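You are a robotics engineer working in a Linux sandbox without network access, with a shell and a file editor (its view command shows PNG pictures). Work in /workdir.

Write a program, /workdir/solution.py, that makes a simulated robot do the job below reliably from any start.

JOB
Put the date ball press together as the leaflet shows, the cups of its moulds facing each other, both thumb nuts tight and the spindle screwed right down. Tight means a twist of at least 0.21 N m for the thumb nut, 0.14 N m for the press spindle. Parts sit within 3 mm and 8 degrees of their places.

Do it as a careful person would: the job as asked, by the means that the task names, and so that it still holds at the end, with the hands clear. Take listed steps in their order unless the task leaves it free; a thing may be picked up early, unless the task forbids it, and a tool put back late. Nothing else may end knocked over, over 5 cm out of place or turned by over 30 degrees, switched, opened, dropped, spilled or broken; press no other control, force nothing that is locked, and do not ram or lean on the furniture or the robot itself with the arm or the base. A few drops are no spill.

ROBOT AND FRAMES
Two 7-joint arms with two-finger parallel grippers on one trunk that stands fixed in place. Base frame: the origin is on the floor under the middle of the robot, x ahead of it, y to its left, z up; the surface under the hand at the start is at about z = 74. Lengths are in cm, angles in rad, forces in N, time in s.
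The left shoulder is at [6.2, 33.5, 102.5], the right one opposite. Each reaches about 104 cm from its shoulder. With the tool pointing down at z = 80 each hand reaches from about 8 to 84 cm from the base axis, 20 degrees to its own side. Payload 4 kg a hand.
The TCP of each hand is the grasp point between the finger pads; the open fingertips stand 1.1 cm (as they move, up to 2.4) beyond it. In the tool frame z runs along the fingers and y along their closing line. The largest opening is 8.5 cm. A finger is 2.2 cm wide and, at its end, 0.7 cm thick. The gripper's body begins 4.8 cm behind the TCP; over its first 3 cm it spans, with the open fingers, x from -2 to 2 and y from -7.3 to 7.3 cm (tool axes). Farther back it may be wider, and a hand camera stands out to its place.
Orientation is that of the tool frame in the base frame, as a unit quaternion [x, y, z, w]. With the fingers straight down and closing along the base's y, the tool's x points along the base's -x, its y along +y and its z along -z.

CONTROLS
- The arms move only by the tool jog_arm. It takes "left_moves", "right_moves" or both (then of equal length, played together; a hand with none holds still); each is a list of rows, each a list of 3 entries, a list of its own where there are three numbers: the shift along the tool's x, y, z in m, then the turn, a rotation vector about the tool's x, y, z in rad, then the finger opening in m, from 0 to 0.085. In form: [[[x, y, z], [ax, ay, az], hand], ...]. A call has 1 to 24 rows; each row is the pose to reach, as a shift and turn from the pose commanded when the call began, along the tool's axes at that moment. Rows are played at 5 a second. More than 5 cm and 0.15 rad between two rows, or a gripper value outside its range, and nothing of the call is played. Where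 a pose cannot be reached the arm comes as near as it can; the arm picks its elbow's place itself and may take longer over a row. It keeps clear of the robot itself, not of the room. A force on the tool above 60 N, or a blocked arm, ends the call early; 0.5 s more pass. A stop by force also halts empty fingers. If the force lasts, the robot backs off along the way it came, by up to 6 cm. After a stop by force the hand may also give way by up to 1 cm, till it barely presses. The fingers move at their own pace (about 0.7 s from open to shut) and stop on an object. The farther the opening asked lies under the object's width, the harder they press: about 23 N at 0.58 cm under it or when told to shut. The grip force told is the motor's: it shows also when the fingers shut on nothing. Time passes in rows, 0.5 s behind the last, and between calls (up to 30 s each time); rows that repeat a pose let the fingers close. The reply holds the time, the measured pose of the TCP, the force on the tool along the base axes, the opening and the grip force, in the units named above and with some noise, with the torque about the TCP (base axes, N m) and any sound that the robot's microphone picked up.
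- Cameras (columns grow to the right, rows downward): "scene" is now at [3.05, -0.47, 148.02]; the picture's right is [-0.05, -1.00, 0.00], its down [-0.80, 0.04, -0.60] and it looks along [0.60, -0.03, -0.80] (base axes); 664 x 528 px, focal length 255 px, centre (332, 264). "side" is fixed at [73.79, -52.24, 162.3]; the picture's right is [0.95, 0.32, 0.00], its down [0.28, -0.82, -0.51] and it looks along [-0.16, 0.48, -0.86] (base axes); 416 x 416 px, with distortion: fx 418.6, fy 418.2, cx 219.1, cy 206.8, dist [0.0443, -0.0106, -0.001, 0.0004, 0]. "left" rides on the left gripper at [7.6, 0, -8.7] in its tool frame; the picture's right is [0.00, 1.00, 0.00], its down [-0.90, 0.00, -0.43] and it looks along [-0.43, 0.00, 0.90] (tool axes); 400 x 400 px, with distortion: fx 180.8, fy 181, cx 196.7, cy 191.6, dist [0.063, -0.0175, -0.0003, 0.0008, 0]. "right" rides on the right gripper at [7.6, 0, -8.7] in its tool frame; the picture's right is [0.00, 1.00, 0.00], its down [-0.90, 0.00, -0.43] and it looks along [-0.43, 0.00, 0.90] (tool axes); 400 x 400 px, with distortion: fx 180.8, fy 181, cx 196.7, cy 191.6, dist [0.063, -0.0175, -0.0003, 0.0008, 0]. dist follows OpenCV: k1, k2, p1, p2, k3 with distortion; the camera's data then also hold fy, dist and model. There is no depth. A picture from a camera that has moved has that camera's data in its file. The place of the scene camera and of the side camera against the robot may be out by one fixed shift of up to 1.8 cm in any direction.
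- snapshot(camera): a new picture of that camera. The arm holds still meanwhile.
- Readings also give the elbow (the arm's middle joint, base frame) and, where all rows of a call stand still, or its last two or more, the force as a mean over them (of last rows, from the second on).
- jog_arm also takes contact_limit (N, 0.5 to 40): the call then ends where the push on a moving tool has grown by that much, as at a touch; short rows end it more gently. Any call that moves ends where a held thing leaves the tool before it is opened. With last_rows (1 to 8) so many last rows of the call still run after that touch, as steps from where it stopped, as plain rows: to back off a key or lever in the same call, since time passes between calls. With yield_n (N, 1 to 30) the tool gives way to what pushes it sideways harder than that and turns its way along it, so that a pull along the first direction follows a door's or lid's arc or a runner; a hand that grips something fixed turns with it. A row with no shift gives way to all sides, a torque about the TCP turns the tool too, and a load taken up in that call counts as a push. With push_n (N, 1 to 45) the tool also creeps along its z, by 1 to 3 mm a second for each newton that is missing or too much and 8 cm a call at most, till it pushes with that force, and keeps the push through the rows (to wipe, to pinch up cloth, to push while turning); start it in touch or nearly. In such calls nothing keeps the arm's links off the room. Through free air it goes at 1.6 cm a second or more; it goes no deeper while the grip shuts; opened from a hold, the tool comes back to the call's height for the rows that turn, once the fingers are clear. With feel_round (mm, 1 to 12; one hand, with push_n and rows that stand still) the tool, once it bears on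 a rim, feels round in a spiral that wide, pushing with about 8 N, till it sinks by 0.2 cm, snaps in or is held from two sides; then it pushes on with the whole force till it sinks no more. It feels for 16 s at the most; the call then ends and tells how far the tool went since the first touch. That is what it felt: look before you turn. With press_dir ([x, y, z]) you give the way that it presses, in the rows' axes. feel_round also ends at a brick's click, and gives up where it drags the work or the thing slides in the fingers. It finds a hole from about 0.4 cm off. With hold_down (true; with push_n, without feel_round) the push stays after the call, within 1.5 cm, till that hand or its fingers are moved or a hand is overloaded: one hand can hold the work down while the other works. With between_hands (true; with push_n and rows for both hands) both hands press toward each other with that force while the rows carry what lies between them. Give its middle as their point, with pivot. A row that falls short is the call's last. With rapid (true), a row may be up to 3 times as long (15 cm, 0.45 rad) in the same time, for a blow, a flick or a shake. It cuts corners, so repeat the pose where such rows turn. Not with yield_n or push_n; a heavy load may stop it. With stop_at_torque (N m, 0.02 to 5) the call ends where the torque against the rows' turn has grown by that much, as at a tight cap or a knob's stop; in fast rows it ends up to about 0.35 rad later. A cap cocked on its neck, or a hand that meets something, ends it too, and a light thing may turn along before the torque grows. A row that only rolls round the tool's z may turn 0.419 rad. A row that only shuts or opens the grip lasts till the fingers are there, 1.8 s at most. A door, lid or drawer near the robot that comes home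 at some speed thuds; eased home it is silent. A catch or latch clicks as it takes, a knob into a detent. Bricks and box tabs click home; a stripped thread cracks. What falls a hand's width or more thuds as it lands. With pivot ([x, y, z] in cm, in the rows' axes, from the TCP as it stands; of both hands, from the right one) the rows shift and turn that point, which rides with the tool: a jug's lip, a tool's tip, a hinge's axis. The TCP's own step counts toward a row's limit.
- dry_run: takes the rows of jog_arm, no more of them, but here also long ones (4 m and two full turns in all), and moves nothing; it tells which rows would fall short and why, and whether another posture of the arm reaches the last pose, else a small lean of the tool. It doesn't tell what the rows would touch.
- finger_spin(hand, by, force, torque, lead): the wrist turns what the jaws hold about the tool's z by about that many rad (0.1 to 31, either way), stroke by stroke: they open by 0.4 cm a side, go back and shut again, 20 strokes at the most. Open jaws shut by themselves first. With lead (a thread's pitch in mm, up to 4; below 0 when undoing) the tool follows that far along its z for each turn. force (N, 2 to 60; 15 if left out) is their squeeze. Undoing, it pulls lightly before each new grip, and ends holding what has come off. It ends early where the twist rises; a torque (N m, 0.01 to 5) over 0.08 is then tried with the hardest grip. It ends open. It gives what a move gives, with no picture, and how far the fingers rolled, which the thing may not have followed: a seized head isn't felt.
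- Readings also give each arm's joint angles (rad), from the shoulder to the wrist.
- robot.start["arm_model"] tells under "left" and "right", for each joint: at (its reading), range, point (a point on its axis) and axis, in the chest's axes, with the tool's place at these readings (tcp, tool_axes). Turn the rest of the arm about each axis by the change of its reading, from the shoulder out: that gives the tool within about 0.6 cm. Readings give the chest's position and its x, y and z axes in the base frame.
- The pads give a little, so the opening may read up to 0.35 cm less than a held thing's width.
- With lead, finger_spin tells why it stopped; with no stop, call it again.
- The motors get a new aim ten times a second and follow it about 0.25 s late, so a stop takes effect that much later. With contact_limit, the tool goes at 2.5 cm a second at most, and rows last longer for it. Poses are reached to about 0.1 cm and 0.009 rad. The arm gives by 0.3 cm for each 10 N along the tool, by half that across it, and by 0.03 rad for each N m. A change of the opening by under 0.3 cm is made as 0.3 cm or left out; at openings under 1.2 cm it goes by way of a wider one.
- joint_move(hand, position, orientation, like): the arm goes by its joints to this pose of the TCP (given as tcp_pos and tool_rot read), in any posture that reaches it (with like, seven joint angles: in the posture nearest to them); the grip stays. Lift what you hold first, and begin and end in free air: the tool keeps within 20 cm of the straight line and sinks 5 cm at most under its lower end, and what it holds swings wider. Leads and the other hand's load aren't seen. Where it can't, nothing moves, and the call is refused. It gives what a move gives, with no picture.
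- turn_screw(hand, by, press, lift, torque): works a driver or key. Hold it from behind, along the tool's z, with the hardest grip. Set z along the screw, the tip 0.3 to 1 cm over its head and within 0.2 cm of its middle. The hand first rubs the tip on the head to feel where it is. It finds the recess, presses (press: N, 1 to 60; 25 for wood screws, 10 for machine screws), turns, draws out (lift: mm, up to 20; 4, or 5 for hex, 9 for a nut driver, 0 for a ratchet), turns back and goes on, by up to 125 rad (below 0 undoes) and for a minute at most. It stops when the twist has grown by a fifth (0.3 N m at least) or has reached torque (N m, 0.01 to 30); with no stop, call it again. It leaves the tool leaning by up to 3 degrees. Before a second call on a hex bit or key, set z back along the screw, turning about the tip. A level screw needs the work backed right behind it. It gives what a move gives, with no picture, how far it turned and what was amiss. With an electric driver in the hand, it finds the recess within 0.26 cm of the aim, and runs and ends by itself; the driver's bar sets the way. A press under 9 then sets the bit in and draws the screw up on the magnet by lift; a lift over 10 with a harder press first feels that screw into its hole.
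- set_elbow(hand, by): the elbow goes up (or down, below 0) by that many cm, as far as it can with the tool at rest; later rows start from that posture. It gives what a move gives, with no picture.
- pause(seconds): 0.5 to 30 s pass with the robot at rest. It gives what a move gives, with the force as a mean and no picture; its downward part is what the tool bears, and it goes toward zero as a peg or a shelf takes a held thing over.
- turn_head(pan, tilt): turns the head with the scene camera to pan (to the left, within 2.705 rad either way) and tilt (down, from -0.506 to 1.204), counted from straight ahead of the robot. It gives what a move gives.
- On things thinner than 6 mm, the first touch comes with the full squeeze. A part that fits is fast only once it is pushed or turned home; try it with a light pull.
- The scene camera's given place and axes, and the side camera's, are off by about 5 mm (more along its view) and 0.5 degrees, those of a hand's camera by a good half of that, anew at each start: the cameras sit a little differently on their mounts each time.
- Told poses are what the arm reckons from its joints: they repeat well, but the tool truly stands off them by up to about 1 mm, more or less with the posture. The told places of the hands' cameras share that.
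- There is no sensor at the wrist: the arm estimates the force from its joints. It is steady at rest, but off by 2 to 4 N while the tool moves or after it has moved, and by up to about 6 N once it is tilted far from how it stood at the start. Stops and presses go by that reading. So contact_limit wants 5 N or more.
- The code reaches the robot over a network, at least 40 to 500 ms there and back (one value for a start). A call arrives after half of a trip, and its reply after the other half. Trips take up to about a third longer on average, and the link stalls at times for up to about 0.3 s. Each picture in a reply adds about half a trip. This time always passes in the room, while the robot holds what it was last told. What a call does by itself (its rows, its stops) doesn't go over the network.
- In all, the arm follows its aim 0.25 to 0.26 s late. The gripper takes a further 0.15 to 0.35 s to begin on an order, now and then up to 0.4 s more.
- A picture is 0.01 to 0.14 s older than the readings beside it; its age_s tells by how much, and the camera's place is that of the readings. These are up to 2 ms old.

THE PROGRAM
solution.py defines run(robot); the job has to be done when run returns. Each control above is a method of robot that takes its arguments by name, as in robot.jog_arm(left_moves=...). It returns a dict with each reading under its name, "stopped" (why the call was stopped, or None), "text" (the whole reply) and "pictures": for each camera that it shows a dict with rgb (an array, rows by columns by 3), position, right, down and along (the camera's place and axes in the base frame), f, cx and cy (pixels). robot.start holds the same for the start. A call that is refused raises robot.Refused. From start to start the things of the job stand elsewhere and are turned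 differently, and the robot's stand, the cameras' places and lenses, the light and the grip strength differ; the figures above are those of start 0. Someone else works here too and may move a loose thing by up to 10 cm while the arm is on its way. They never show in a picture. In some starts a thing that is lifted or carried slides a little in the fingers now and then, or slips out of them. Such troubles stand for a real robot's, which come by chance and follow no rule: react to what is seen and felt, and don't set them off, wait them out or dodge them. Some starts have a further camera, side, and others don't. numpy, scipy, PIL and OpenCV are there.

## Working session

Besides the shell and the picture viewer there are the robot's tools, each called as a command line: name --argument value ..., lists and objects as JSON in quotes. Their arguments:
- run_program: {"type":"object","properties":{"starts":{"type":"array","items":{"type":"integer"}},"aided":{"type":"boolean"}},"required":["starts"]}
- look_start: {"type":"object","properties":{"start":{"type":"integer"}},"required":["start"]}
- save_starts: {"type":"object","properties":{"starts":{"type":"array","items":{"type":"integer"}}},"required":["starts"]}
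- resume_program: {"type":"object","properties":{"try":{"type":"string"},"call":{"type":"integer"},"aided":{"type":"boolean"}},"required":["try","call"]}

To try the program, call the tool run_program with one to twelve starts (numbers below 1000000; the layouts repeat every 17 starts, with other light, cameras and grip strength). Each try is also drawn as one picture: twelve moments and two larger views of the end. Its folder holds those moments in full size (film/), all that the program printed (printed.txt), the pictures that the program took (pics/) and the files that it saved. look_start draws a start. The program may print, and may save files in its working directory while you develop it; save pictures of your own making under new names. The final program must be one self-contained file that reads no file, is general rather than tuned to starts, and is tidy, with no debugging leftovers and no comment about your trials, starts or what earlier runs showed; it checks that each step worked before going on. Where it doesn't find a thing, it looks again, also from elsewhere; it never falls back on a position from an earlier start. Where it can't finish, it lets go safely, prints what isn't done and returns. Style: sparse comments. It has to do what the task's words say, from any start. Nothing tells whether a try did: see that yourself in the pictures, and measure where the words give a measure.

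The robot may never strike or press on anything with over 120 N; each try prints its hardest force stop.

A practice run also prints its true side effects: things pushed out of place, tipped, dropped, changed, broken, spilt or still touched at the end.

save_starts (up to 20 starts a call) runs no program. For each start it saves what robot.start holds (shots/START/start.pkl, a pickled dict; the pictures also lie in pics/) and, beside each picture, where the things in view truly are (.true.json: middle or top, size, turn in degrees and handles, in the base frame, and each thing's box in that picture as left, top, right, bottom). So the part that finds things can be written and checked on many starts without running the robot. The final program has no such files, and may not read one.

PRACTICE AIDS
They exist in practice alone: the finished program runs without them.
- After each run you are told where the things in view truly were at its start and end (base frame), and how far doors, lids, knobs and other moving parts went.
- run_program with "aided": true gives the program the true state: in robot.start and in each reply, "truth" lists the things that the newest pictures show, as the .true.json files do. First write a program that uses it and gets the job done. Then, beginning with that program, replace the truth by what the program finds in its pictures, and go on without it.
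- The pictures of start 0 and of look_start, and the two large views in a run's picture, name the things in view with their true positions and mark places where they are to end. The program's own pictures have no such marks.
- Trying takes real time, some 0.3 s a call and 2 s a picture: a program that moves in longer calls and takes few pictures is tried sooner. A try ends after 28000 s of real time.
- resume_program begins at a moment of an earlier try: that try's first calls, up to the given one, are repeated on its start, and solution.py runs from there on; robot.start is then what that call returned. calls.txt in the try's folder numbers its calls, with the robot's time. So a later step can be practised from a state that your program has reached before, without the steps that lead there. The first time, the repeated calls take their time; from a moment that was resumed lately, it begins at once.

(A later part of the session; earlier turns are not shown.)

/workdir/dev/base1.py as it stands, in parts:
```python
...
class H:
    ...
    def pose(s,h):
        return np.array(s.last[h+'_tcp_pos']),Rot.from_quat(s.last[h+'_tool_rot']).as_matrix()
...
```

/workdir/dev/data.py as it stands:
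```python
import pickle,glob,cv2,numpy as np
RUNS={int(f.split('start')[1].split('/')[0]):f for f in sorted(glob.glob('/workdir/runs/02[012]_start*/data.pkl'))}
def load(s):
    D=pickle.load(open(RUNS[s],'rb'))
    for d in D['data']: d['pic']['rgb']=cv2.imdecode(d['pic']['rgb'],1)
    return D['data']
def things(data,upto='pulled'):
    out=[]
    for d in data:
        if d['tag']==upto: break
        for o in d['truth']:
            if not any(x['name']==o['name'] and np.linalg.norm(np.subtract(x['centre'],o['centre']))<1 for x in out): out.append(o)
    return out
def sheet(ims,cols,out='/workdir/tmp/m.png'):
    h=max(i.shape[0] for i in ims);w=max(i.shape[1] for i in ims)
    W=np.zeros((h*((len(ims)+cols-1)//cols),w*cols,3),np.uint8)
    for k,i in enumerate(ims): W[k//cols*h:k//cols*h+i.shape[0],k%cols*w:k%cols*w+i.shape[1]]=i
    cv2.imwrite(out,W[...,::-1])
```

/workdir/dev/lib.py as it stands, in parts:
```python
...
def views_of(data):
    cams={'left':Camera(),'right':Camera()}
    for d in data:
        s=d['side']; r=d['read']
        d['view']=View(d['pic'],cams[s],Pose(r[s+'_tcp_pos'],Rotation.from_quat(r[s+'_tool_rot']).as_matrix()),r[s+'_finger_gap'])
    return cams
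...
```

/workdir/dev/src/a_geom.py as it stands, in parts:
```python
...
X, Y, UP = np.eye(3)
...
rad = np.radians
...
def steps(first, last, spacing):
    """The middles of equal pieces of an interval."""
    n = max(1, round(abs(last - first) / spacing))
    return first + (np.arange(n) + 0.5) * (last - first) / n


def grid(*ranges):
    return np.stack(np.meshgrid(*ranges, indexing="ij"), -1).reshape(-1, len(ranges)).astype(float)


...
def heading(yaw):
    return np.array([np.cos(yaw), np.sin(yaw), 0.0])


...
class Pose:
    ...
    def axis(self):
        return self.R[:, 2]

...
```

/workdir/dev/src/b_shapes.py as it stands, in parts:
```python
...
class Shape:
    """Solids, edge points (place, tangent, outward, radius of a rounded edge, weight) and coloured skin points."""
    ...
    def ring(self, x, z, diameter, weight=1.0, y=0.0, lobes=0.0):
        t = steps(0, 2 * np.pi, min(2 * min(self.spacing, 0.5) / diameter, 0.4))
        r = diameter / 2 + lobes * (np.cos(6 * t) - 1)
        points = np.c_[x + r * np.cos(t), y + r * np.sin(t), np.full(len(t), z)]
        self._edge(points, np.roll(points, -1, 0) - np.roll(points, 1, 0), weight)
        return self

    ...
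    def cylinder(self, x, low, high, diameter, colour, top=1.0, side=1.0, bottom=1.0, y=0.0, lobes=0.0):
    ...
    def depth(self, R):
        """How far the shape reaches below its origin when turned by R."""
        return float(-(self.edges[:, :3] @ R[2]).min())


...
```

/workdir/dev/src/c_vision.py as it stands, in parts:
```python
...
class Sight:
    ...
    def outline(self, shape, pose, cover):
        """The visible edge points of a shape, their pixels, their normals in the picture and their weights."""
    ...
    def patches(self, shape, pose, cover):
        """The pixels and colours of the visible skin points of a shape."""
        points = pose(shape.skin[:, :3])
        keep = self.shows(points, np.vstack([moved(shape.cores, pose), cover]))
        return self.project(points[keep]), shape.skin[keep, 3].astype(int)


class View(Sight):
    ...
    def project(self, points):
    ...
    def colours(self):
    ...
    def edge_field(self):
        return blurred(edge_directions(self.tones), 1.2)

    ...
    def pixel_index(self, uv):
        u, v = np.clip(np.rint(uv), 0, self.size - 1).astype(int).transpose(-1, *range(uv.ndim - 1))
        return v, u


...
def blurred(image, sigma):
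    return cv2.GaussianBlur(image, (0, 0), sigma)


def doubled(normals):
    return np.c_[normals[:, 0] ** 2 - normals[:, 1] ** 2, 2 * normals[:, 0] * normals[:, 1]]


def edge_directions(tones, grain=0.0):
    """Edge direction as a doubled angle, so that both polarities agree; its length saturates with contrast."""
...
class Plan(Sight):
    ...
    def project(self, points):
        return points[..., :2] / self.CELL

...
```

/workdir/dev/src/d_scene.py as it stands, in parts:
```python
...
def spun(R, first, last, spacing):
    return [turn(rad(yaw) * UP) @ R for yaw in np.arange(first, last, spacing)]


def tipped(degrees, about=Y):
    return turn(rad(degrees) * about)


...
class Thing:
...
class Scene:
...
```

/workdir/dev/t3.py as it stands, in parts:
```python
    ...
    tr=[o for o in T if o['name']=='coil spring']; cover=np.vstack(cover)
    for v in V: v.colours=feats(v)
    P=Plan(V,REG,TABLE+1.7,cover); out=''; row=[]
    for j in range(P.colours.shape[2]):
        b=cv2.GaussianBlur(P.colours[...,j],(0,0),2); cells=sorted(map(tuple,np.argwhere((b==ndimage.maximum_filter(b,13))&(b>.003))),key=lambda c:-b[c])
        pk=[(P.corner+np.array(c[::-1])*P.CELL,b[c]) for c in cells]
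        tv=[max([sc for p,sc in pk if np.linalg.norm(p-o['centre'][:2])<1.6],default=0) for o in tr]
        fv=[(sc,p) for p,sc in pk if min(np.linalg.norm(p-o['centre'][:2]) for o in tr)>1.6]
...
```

View /workdir/tmp/m.png

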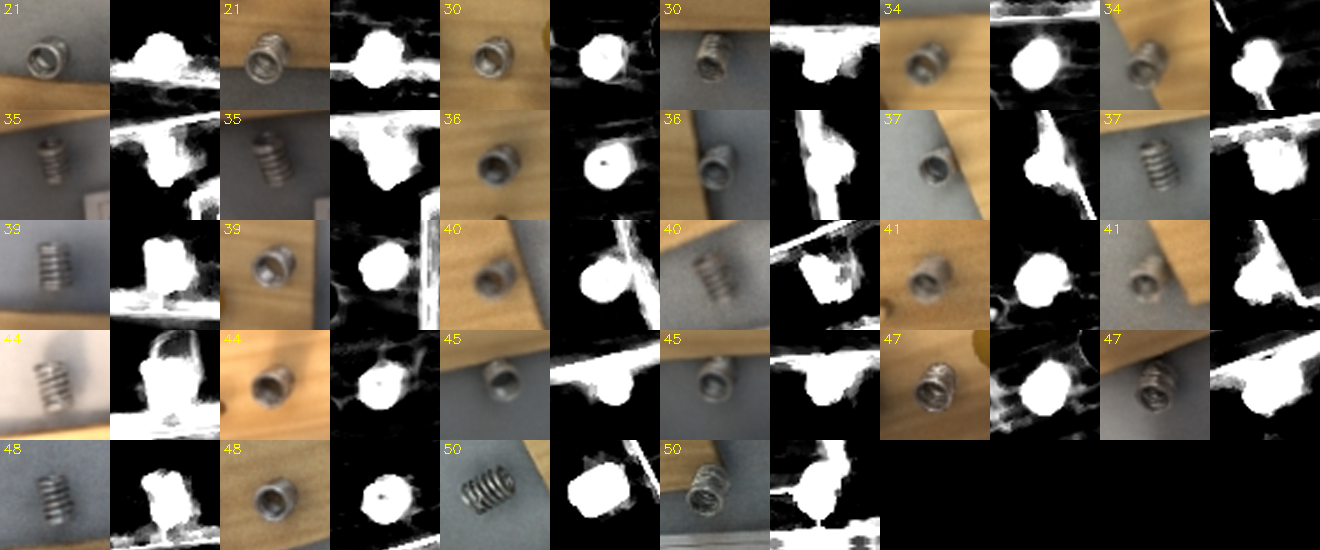

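```bash
cd /workdir/dev; cat > t7.py <<'EOF'
from lib import *
import pickle
def model(wr,we,wi,ws,step):
    sh=Shape(0.3).cylinder(0,-1.2,1.2,1.75,SPECK,top=we,bottom=we,side=ws)
    for z in steps(-1.1,1.1,step): sh.ring(0,z,1.75,wr)
    return sh.ring(0,1.2,1.25,wi).ring(0,-1.2,1.25,wi)
def score(sh,pose,shifts,views,cover,mode):
    S=np.zeros(len(shifts)); tot=0
    for v in views:
        mv=(v.project(pose.p+shifts)-v.project(pose.p))[:,None]; _,uv,n,w=v.outline(sh,pose,cover)
        if mode&1:
            dens=np.exp(-((uv[:,None]-uv)**2).sum(2)/(2*1.3**2)).sum(1); w=w/dens
        S+=(v.edge_field[v.pixel_index(uv+mv)]*doubled(n)).sum(2)@w; tot+=w.sum()
    return S/(tot if mode<2 else np.sqrt(tot*40) if mode<4 else 40)
VAR=[((.5,1,1,.5,.25),m) for m in(0,1,3,5)]+[((1,1,1.5,1,.25),m) for m in(1,3,5)]+[((.5,.7,2,.3,.25),3)]
R=[]
for s in [int(a) for a in sys.argv[1:]]:
    D=load(s); cams=views_of(D); T=[o for o in things(D) if o['name']=='coil spring']; th,mounts=pickle.load(open('../tmp/scene%d.pkl'%s,'rb'))
    for k in cams: cams[k].mount=Pose(*mounts[k])
    sc=Scene(); sc.things=[Thing(k,Pose(p,M)) for k,p,M in th if k!='spring']; cover=sc.cover(); cover=cover[cover[:,14]*0==0]
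    cover=NOTHING
    W=[d for d in D if d['tag']=='coil spring']; pairs=[[W[i]['view'],W[i+1]['view']] for i in range(0,len(W)-1,2)]
    for o in T:
        c=np.array(o['centre']); V=min(pairs,key=lambda p:np.linalg.norm(np.mean([v.project(c) for v in p],0)-[197,148])); out=''
        for par,mode in VAR:
            sh=model(*par); res=[]; shifts=grid(steps(-1.2,1.2,.12),steps(-1.2,1.2,.12),[0])
            for M in [np.eye(3)]+spun(tipped(90),0,180,10):
                for fl in(74,75):
                    P=Pose([*c[:2],fl+sh.depth(M)],M); S=score(sh,P,shifts,V,cover,mode); res.append((S.max(),P+shifts[S.argmax()]))
            res.sort(key=lambda r:-r[0]); P=res[0][1]; good=lambda P:abs(np.degrees(P.tilt)-o['tilt'])<10 and np.linalg.norm(P.p-c)<.6
            alt=[r[0] for r in res if abs(P.axis@r[1].axis)<.8 or abs(r[1].p[2]-P.p[2])>.6][0]
            out+=' | %s %.2f m%.2f e%.2f'%('ok ' if good(P) else 'BAD',res[0][0],res[0][0]/alt,np.linalg.norm((P.p-c)[:2]))
        print(s,o['tilt'],out,round(np.degrees(P.yaw)) if o['tilt'] else '')
EOF
python t7.py 21 30 34 35 36 37 39 > ../tmp/a.txt & python t7.py 40 41 44 45 47 48 50 > ../tmp/b.txt; wait; cat ../tmp/a.txt ../tmp/b.txt
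```

```text
21 0  | ok  0.34 m1.11 e0.19 | ok  0.36 m1.37 e0.08 | ok  0.35 m1.30 e0.08 | ok  0.34 m1.24 e0.08 | ok  0.36 m1.30 e0.08 | ok  0.42 m1.24 e0.08 | ok  0.50 m1.19 e0.08 | ok  0.41 m1.33 e0.08 
21 0  | ok  0.26 m1.29 e0.08 | ok  0.26 m1.51 e0.08 | ok  0.28 m1.56 e0.08 | ok  0.30 m1.62 e0.08 | ok  0.24 m1.46 e0.08 | ok  0.32 m1.51 e0.08 | ok  0.42 m1.57 e0.08 | ok  0.30 m1.67 e0.08 
30 0  | ok  0.20 m1.49 e0.08 | ok  0.23 m1.45 e0.19 | ok  0.24 m1.43 e0.19 | ok  0.25 m1.42 e0.19 | ok  0.22 m1.45 e0.31 | ok  0.28 m1.39 e0.31 | ok  0.35 m1.34 e0.31 | ok  0.29 m1.52 e0.31 
30 0  | ok  0.35 m1.15 e0.08 | ok  0.36 m1.32 e0.08 | ok  0.34 m1.39 e0.08 | ok  0.33 m1.47 e0.08 | ok  0.35 m1.28 e0.08 | ok  0.41 m1.35 e0.08 | ok  0.48 m1.41 e0.08 | ok  0.37 m1.43 e0.08 
34 0  | ok  0.36 m1.10 e0.08 | ok  0.38 m1.33 e0.08 | ok  0.37 m1.40 e0.08 | ok  0.37 m1.47 e0.08 | ok  0.36 m1.28 e0.08 | ok  0.44 m1.34 e0.08 | ok  0.53 m1.40 e0.08 | ok  0.40 m1.52 e0.19 
34 0  | ok  0.31 m1.16 e0.08 | ok  0.31 m1.34 e0.08 | ok  0.32 m1.40 e0.08 | ok  0.33 m1.46 e0.08 | ok  0.30 m1.26 e0.08 | ok  0.38 m1.32 e0.08 | ok  0.47 m1.37 e0.08 | ok  0.36 m1.49 e0.08 
35 0  | ok  0.30 m1.30 e0.08 | ok  0.28 m1.56 e0.08 | ok  0.29 m1.57 e0.08 | ok  0.30 m1.59 e0.08 | ok  0.27 m1.55 e0.08 | ok  0.34 m1.52 e0.08 | ok  0.42 m1.49 e0.08 | ok  0.31 m1.62 e0.08 
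35 90  | ok  0.22 m1.09 e0.08 | ok  0.23 m1.12 e0.08 | ok  0.23 m1.09 e0.08 | ok  0.22 m1.05 e0.08 | ok  0.23 m1.12 e0.25 | ok  0.28 m1.09 e0.25 | ok  0.36 m1.06 e0.25 | ok  0.26 m1.08 e0.08 90
36 0  | ok  0.23 m1.12 e0.08 | ok  0.26 m1.28 e0.08 | ok  0.26 m1.35 e0.08 | ok  0.27 m1.43 e0.08 | ok  0.24 m1.46 e0.08 | ok  0.30 m1.46 e0.08 | ok  0.37 m1.46 e0.08 | ok  0.30 m1.30 e0.08 
36 0  | ok  0.45 m1.13 e0.08 | ok  0.47 m1.22 e0.08 | ok  0.46 m1.29 e0.08 | ok  0.46 m1.35 e0.08 | ok  0.46 m1.21 e0.08 | ok  0.56 m1.26 e0.08 | ok  0.67 m1.32 e0.08 | ok  0.51 m1.36 e0.08 
37 90  | ok  0.18 m1.14 e0.35 | ok  0.20 m1.20 e0.35 | ok  0.19 m1.16 e0.35 | ok  0.18 m1.12 e0.35 | ok  0.18 m1.14 e0.31 | ok  0.22 m1.10 e0.31 | ok  0.28 m1.06 e0.31 | ok  0.22 m1.09 e0.35 90
37 0  | ok  0.29 m1.29 e0.08 | ok  0.34 m1.56 e0.08 | ok  0.31 m1.47 e0.08 | ok  0.29 m1.39 e0.08 | ok  0.33 m1.50 e0.08 | ok  0.38 m1.43 e0.08 | ok  0.43 m1.36 e0.08 | ok  0.36 m1.52 e0.08 
39 0  | ok  0.34 m1.15 e0.19 | ok  0.34 m1.35 e0.19 | ok  0.34 m1.41 e0.19 | ok  0.33 m1.48 e0.19 | ok  0.34 m1.32 e0.31 | ok  0.40 m1.38 e0.31 | ok  0.48 m1.45 e0.31 | ok  0.37 m1.60 e0.31 
39 90  | ok  0.18 m1.01 e0.08 | ok  0.21 m1.04 e0.08 | ok  0.20 m1.00 e0.08 | BAD 0.19 m1.04 e0.19 | ok  0.20 m1.05 e0.08 | ok  0.24 m1.01 e0.08 | BAD 0.30 m1.03 e0.19 | ok  0.22 m1.00 e0.08 90
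40 0  | ok  0.32 m1.05 e0.19 | ok  0.35 m1.19 e0.19 | ok  0.34 m1.26 e0.19 | ok  0.34 m1.33 e0.19 | ok  0.34 m1.16 e0.19 | ok  0.40 m1.22 e0.19 | ok  0.49 m1.27 e0.19 | ok  0.39 m1.36 e0.19 
40 90  | ok  0.22 m1.17 e0.35 | ok  0.25 m1.19 e0.35 | ok  0.24 m1.15 e0.35 | ok  0.23 m1.11 e0.35 | ok  0.24 m1.15 e0.35 | ok  0.30 m1.11 e0.35 | ok  0.37 m1.07 e0.35 | ok  0.27 m1.15 e0.35 90
41 0  | ok  0.20 m1.28 e0.08 | ok  0.22 m1.44 e0.08 | ok  0.22 m1.40 e0.08 | ok  0.23 m1.35 e0.08 | ok  0.21 m1.42 e0.08 | ok  0.26 m1.37 e0.08 | ok  0.33 m1.32 e0.08 | ok  0.26 m1.35 e0.08 
41 0  | ok  0.34 m1.22 e0.19 | ok  0.35 m1.32 e0.19 | ok  0.36 m1.38 e0.19 | ok  0.38 m1.43 e0.19 | ok  0.34 m1.27 e0.19 | ok  0.43 m1.32 e0.19 | ok  0.54 m1.38 e0.19 | ok  0.41 m1.40 e0.19 
44 90  | ok  0.18 m1.06 e0.35 | ok  0.20 m1.07 e0.35 | ok  0.19 m1.03 e0.35 | BAD 0.19 m1.01 e0.19 | ok  0.18 m1.06 e0.31 | ok  0.23 m1.02 e0.31 | BAD 0.28 m1.02 e0.19 | BAD 0.22 m1.01 e0.19 80
44 0  | ok  0.41 m1.19 e0.08 | ok  0.42 m1.28 e0.08 | ok  0.41 m1.33 e0.08 | ok  0.41 m1.39 e0.08 | ok  0.41 m1.25 e0.08 | ok  0.49 m1.31 e0.08 | ok  0.59 m1.36 e0.08 | ok  0.46 m1.39 e0.08 
45 0  | ok  0.26 m1.23 e0.08 | ok  0.26 m1.18 e0.08 | ok  0.26 m1.15 e0.08 | ok  0.26 m1.12 e0.08 | ok  0.26 m1.25 e0.08 | ok  0.31 m1.16 e0.08 | ok  0.38 m1.07 e0.08 | ok  0.30 m1.14 e0.08 
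45 90  | ok  0.17 m1.08 e0.31 | ok  0.18 m1.05 e0.19 | ok  0.17 m1.01 e0.08 | BAD 0.16 m1.03 e1.14 | BAD 0.16 m1.00 e1.14 | BAD 0.20 m1.04 e1.14 | BAD 0.26 m1.08 e1.14 | ok  0.19 m1.05 e0.19 10
47 0  | ok  0.19 m1.16 e0.19 | ok  0.20 m1.15 e0.19 | ok  0.21 m1.26 e0.19 | ok  0.23 m1.25 e0.19 | ok  0.18 m1.09 e0.19 | ok  0.24 m1.14 e0.19 | ok  0.31 m1.19 e0.19 | ok  0.23 m1.12 e0.31 
47 0  | ok  0.28 m1.51 e0.19 | ok  0.29 m1.69 e0.19 | ok  0.29 m1.77 e0.19 | ok  0.30 m1.85 e0.19 | ok  0.26 m1.53 e0.19 | ok  0.33 m1.60 e0.19 | ok  0.41 m1.67 e0.19 | ok  0.30 m1.70 e0.08 
48 90  | ok  0.19 m1.12 e0.25 | ok  0.21 m1.11 e0.31 | ok  0.20 m1.07 e0.31 | ok  0.19 m1.03 e0.31 | ok  0.20 m1.10 e0.35 | ok  0.24 m1.06 e0.35 | ok  0.29 m1.02 e0.35 | ok  0.23 m1.06 e0.31 90
48 0  | ok  0.37 m1.19 e0.19 | ok  0.38 m1.32 e0.19 | ok  0.38 m1.39 e0.19 | ok  0.37 m1.46 e0.19 | ok  0.37 m1.30 e0.19 | ok  0.45 m1.36 e0.19 | ok  0.54 m1.43 e0.19 | ok  0.42 m1.45 e0.19 
50 90  | ok  0.15 m1.15 e0.08 | ok  0.16 m1.04 e0.08 | BAD 0.16 m1.03 e0.35 | BAD 0.16 m1.10 e0.35 | ok  0.14 m1.01 e0.08 | BAD 0.18 m1.01 e0.35 | BAD 0.23 m1.02 e0.35 | BAD 0.16 m1.06 e0.35 0
50 0  | ok  0.19 m1.71 e0.08 | ok  0.22 m2.00 e0.08 | ok  0.24 m2.04 e0.08 | ok  0.26 m2.08 e0.08 | ok  0.20 m1.71 e0.19 | ok  0.27 m1.82 e0.19 | ok  0.35 m1.91 e0.19 | ok  0.28 m2.09 e0.19 
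```

```bash
cd /workdir/dev; python - <<'EOF'
s=open('t7.py').read()
s=s.replace("VAR=[","VAR=[((.5,1,1,.5,.25),(a,b,c)) for a,b,c in((.7,.06,1.2),(.4,.06,1.2),(.4,.03,1.2),(.4,.015,1.2),(.4,.03,.8))]+[((.5,1,1,.15,.25),(.4,.03,1.2)),((.7,1,1,1,.25),(.4,.03,1.2))]\nOLD=[")
s=s.replace("            sh=model(*par);","""            for v in V:
                t=np.log(blurred(v.rgb.astype(np.float32),mode[0])+4); t=np.dstack([t.mean(2),(blurred(t[...,0]-t[...,1],.6)),(blurred(t[...,1]-t[...,2],.6))])
                gx,gy=(cv2.Sobel(t,cv2.CV_32F,*o)/8 for o in((1,0),(0,1))); f=np.dstack([(gx*gx-gy*gy).sum(2),2*(gx*gy).sum(2)]); st=np.sqrt((gx*gx+gy*gy).sum(2,keepdims=True))
                v.edge_field=blurred(f/(st**2+1e-9)*st/(st+mode[1]),mode[2])
            mode=1
            sh=model(*par);""")
s=s.replace("        print(s,o['tilt'],out","        if o['tilt'] or 'BAD' in out or 'm1.0' in out: print(s,o['tilt'],out")
open('t7.py','w').write(s)
EOF
python t7.py 21 30 34 35 36 37 39 > ../tmp/a.txt & python t7.py 40 41 44 45 47 48 50 > ../tmp/b.txt; wait; cat ../tmp/a.txt ../tmp/b.txt
```

```text
35 90  | ok  0.23 m1.12 e0.08 | ok  0.18 m1.16 e0.19 | ok  0.23 m1.17 e0.19 | ok  0.28 m1.18 e0.08 | ok  0.24 m1.16 e0.08 | ok  0.24 m1.18 e0.08 | ok  0.21 m1.16 e0.19 90
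37 90  | ok  0.20 m1.20 e0.35 | BAD 0.22 m1.16 e1.14 | BAD 0.26 m1.19 e1.14 | BAD 0.30 m1.22 e1.14 | BAD 0.27 m1.16 e1.14 | BAD 0.27 m1.22 e1.14 | BAD 0.24 m1.17 e1.14 0
39 90  | ok  0.21 m1.04 e0.08 | BAD 0.17 m1.03 e1.14 | BAD 0.21 m1.01 e1.14 | BAD 0.24 m1.01 e1.18 | BAD 0.22 m1.01 e1.14 | BAD 0.22 m1.01 e1.14 | BAD 0.19 m1.02 e1.18 0
40 90  | ok  0.25 m1.19 e0.35 | ok  0.23 m1.20 e0.35 | ok  0.29 m1.21 e0.35 | ok  0.35 m1.21 e0.35 | ok  0.31 m1.22 e0.35 | ok  0.32 m1.21 e0.35 | ok  0.27 m1.18 e0.35 90
44 90  | ok  0.20 m1.07 e0.35 | BAD 0.21 m1.09 e1.14 | BAD 0.25 m1.10 e1.14 | BAD 0.28 m1.12 e1.14 | BAD 0.27 m1.12 e1.14 | BAD 0.26 m1.06 e1.14 | BAD 0.24 m1.13 e1.14 0
45 90  | ok  0.18 m1.05 e0.19 | BAD 0.18 m1.24 e1.04 | BAD 0.22 m1.04 e1.04 | BAD 0.28 m1.06 e1.28 | BAD 0.24 m1.03 e1.15 | BAD 0.23 m1.03 e1.28 | BAD 0.20 m1.09 e1.04 80
48 90  | ok  0.21 m1.11 e0.31 | BAD 0.17 m1.00 e1.02 | BAD 0.20 m1.00 e1.02 | BAD 0.23 m1.01 e1.14 | BAD 0.22 m1.02 e1.02 | BAD 0.22 m1.03 e1.14 | BAD 0.19 m1.01 e1.02 0
50 90  | ok  0.16 m1.04 e0.08 | ok  0.25 m1.11 e0.08 | ok  0.29 m1.12 e0.08 | ok  0.32 m1.12 e0.08 | ok  0.32 m1.12 e0.08 | ok  0.29 m1.11 e0.08 | ok  0.30 m1.10 e0.08 90
```

```bash
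cd /workdir/dev; cat > t8.py <<'EOF'
from lib import *
ims=[]
for s in (39,44,48,50):
    D=load(s); views_of(D); o=[o for o in things(D) if o['name']=='coil spring' and o['tilt']][0]
    v=min([d['view'] for d in D if d['tag']=='coil spring'],key=lambda v:np.linalg.norm(v.project(np.array(o['centre']))-[197,148]))
    u=np.rint(v.project(np.array(o['centre']))).astype(int); c=lambda im:cv2.resize(im[u[1]-20:u[1]+20,u[0]-20:u[0]+20],(240,240),interpolation=0)
    ims.append(c(v.rgb))
    for sg in(.7,.3):
        t=np.log(blurred(v.rgb.astype(np.float32),sg)+4).mean(2,keepdims=True); t=np.repeat(t,3,2)*np.float32([1,0,0])
        f=blurred(edge_directions(t),1.2); ims.append(c(np.clip(np.dstack([f[...,0],f[...,1],-f[...,0]])*300+60,0,255).astype(np.uint8)))
sheet(ims,6)
EOF
python t8.py
```

```text
(no output)
```

View /workdir/tmp/m.png

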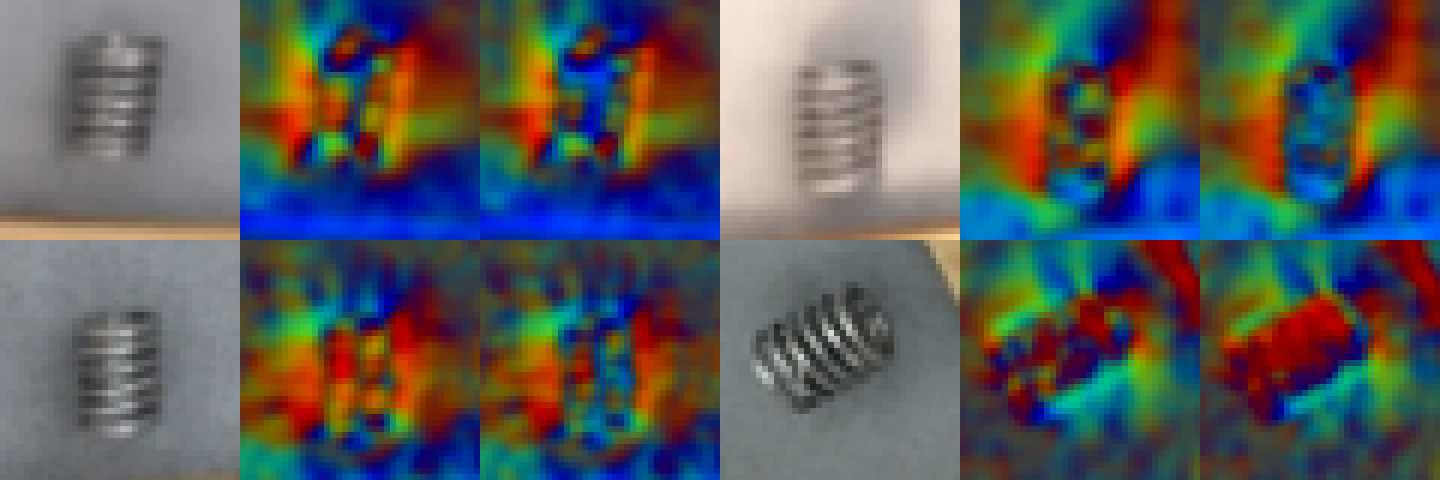

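```bash
cd /workdir/dev; python - <<'EOF'
s=open('t7.py').read()
a=s.index('VAR=['); b=s.index('R=[]')
s=s[:a]+"VAR=[((.5,1,1,0,.25),m) for m in((.8,.02,1.2,0),(1.2,.03,1.2,0),(1.2,.012,1.2,0),(2,.04,1.2,0),(1.2,.03,1.2,.5))]+[((1,1,1,.3,.25),(1.2,.03,1.2,0)),((.3,1,1,.3,.25),(1.2,.03,1.2,0))]\n"+s[b:]
a=s.index("                t=np.log(blurred"); b=s.index("                gx,gy=")
s=s[:a]+"                t=np.log(v.rgb.astype(np.float32)+4).mean(2); t=t-blurred(t,mode[0]); t=np.dstack([t,t*0])\n"+s[b:]
s=s.replace("v.edge_field=blurred(f/(st**2+1e-9)*st/(st+mode[1]),mode[2])","v.edge_field=blurred(f/(st**2+1e-9)*st/(st+mode[1]),mode[2])+mode[3]*blurred(edge_directions(v.tones),1.2)")
s=s.replace("good=lambda P:abs(np.degrees(P.tilt)-o['tilt'])<10","ax=heading(rad(o['yaw']+90)) if o['tilt'] else UP; good=lambda P:abs(P.axis@ax)>.97")
s=s.replace("if o['tilt'] or 'BAD' in out or 'm1.0' in out: print(s,o['tilt'],out,round(np.degrees(P.yaw)) if o['tilt'] else '')","if o['tilt'] or 'BAD' in out or 'm1.0' in out or 'm1.1' in out: print(s,o['tilt'],out)")
open('t7.py','w').write(s)
EOF
python t7.py 21 30 34 35 36 37 39 > ../tmp/a.txt & python t7.py 40 41 44 45 47 48 50 > ../tmp/b.txt; wait; cat ../tmp/a.txt ../tmp/b.txt
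```

```text
21 0  | ok  0.38 m1.27 e0.19 | ok  0.39 m1.26 e0.19 | ok  0.45 m1.25 e0.19 | ok  0.39 m1.30 e0.08 | ok  0.57 m1.30 e0.08 | ok  0.38 m1.17 e0.19 | ok  0.39 m1.32 e0.19
30 0  | ok  0.32 m1.05 e0.08 | ok  0.32 m1.07 e0.08 | ok  0.39 m1.09 e0.08 | ok  0.32 m1.11 e0.08 | ok  0.50 m1.14 e0.08 | ok  0.33 m1.11 e0.08 | ok  0.32 m1.05 e0.08
35 90  | BAD 0.22 m1.33 e0.90 | BAD 0.21 m1.41 e1.14 | BAD 0.27 m1.47 e1.14 | BAD 0.21 m1.73 e1.14 | BAD 0.25 m1.70 e1.14 | BAD 0.21 m1.37 e0.90 | BAD 0.22 m1.48 e1.14
37 90  | BAD 0.34 m1.18 e0.78 | BAD 0.33 m1.18 e0.90 | BAD 0.40 m1.19 e1.02 | BAD 0.31 m1.22 e1.02 | BAD 0.40 m1.19 e1.02 | ok  0.33 m1.19 e0.08 | BAD 0.33 m1.19 e0.90
39 0  | ok  0.30 m1.16 e0.19 | ok  0.30 m1.14 e0.31 | ok  0.38 m1.14 e0.31 | ok  0.29 m1.20 e0.31 | ok  0.47 m1.20 e0.31 | ok  0.31 m1.16 e0.19 | ok  0.31 m1.15 e0.31
39 90  | BAD 0.27 m1.10 e1.14 | BAD 0.25 m1.10 e1.14 | BAD 0.32 m1.08 e1.14 | BAD 0.22 m1.11 e1.14 | BAD 0.30 m1.08 e1.14 | ok  0.24 m1.23 e0.19 | BAD 0.27 m1.11 e1.14
40 0  | ok  0.15 m1.12 e0.25 | ok  0.18 m1.21 e0.25 | ok  0.24 m1.20 e0.25 | ok  0.21 m1.40 e0.25 | ok  0.35 m1.20 e0.25 | ok  0.17 m1.19 e0.25 | ok  0.18 m1.21 e0.25
40 90  | BAD 0.15 m1.15 e0.92 | BAD 0.14 m1.13 e1.04 | BAD 0.18 m1.13 e1.04 | BAD 0.12 m1.26 e1.38 | BAD 0.19 m1.20 e1.04 | BAD 0.12 m1.14 e1.04 | BAD 0.14 m1.12 e0.92
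44 90  | BAD 0.33 m1.09 e1.15 | BAD 0.31 m1.08 e1.14 | BAD 0.38 m1.08 e1.14 | BAD 0.27 m1.08 e1.14 | BAD 0.37 m1.06 e1.14 | ok  0.29 m1.11 e0.08 | BAD 0.32 m1.10 e1.14
44 0  | ok  0.26 m1.18 e0.08 | ok  0.28 m1.23 e0.08 | ok  0.36 m1.23 e0.08 | ok  0.30 m1.30 e0.08 | ok  0.49 m1.24 e0.08 | ok  0.27 m1.22 e0.08 | ok  0.29 m1.27 e0.08
45 90  | BAD 0.25 m1.12 e1.02 | BAD 0.23 m1.11 e1.02 | BAD 0.30 m1.10 e1.15 | BAD 0.21 m1.08 e1.04 | BAD 0.30 m1.18 e1.15 | BAD 0.21 m1.05 e1.02 | BAD 0.24 m1.16 e1.02
47 0  | ok  0.31 m1.18 e0.08 | ok  0.30 m1.19 e0.08 | ok  0.36 m1.19 e0.08 | ok  0.29 m1.29 e0.08 | ok  0.44 m1.36 e0.08 | ok  0.29 m1.19 e0.08 | ok  0.31 m1.19 e0.08
48 90  | ok  0.34 m1.09 e0.19 | BAD 0.33 m1.07 e1.14 | BAD 0.38 m1.06 e1.14 | BAD 0.26 m1.04 e1.14 | BAD 0.36 m1.03 e1.14 | ok  0.34 m1.15 e0.08 | BAD 0.33 m1.06 e1.14
48 0  | ok  0.31 m1.21 e0.19 | ok  0.31 m1.18 e0.19 | ok  0.37 m1.17 e0.19 | ok  0.31 m1.19 e0.19 | ok  0.51 m1.23 e0.19 | ok  0.31 m1.20 e0.19 | ok  0.32 m1.16 e0.19
50 90  | ok  0.35 m1.08 e0.08 | ok  0.34 m1.07 e0.08 | ok  0.37 m1.07 e0.08 | ok  0.31 m1.06 e0.08 | ok  0.41 m1.09 e0.08 | ok  0.37 m1.06 e0.08 | ok  0.30 m1.03 e0.08
```

```bash
cd /workdir/dev; python - <<'EOF'
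s=open('t7.py').read()
a=s.index('VAR=['); b=s.index('R=[]')
s=s[:a]+"VAR=[(p,(1.2,.03,1.2,0,g)) for p in((1,1,1,.3,.25),(1,.6,.6,.3,.25),(1,.3,1,0,.25)) for g in(1,2)]+[((1,.6,.6,.3,.25),(.8,.02,1.2,0,2))]\n"+s[b:]
s=s.replace("            mode=1\n","            G=mode[4]; mode=1\n")
s=s.replace("S=np.zeros(len(shifts)); tot=0","S=np.zeros(len(shifts)); tot=0; C=0")
s=s.replace("tot+=w.sum()","tot+=w.sum()\n        uv,kinds=v.patches(sh,pose,cover); C=C+v.colours[(kinds,*v.pixel_index(uv+mv))].mean(1)/510")
s=s.replace("return S/(tot","return C**G*S/(tot")
open('t7.py','w').write(s)
EOF
python t7.py 21 30 34 35 36 37 39 > ../tmp/a.txt & python t7.py 40 41 44 45 47 48 50 > ../tmp/b.txt; wait; cat ../tmp/a.txt ../tmp/b.txt
```

```text
30 0  | ok  0.20 m1.07 e0.08 | ok  0.12 m1.02 e0.08 | ok  0.20 m1.09 e0.08 | ok  0.13 m1.06 e0.08 | ok  0.20 m1.09 e0.08 | ok  0.12 m1.05 e0.08 | ok  0.12 m1.04 e0.08
35 90  | ok  0.17 m1.52 e0.08 | ok  0.13 m1.63 e0.08 | ok  0.18 m1.58 e0.19 | ok  0.14 m1.67 e0.19 | ok  0.18 m1.55 e0.19 | ok  0.14 m1.65 e0.19 | ok  0.16 m1.55 e0.08
37 90  | ok  0.27 m1.31 e0.08 | ok  0.22 m1.40 e0.19 | ok  0.28 m1.32 e0.08 | ok  0.23 m1.41 e0.19 | ok  0.28 m1.29 e0.08 | ok  0.23 m1.39 e0.19 | ok  0.25 m1.41 e0.19
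39 90  | ok  0.22 m1.38 e0.19 | ok  0.20 m1.48 e0.08 | ok  0.23 m1.39 e0.08 | ok  0.21 m1.49 e0.08 | ok  0.23 m1.37 e0.08 | ok  0.21 m1.47 e0.08 | ok  0.24 m1.43 e0.08
40 90  | ok  0.03 m1.44 e0.19 | ok  0.01 m1.54 e0.19 | ok  0.03 m1.44 e0.19 | ok  0.01 m1.56 e0.19 | ok  0.03 m1.44 e0.19 | ok  0.01 m1.56 e0.19 | ok  0.02 m1.45 e0.19
44 90  | ok  0.26 m1.32 e0.19 | ok  0.23 m1.39 e0.19 | ok  0.26 m1.34 e0.19 | ok  0.23 m1.41 e0.19 | ok  0.26 m1.32 e0.19 | ok  0.24 m1.39 e0.19 | ok  0.26 m1.37 e0.19
45 90  | ok  0.15 m1.02 e0.08 | BAD 0.11 m1.03 e0.19 | ok  0.15 m1.02 e0.08 | BAD 0.11 m1.03 e0.19 | ok  0.16 m1.02 e0.08 | BAD 0.12 m1.03 e0.19 | BAD 0.13 m1.03 e0.19
48 90  | ok  0.28 m1.28 e0.31 | ok  0.24 m1.39 e0.42 | ok  0.29 m1.29 e0.31 | ok  0.25 m1.39 e0.42 | ok  0.30 m1.27 e0.31 | ok  0.25 m1.38 e0.42 | ok  0.27 m1.36 e0.42
50 90  | ok  0.35 m1.11 e0.08 | ok  0.33 m1.13 e0.08 | ok  0.37 m1.09 e0.08 | ok  0.35 m1.11 e0.08 | ok  0.37 m1.08 e0.08 | ok  0.35 m1.10 e0.08 | ok  0.36 m1.11 e0.08
```

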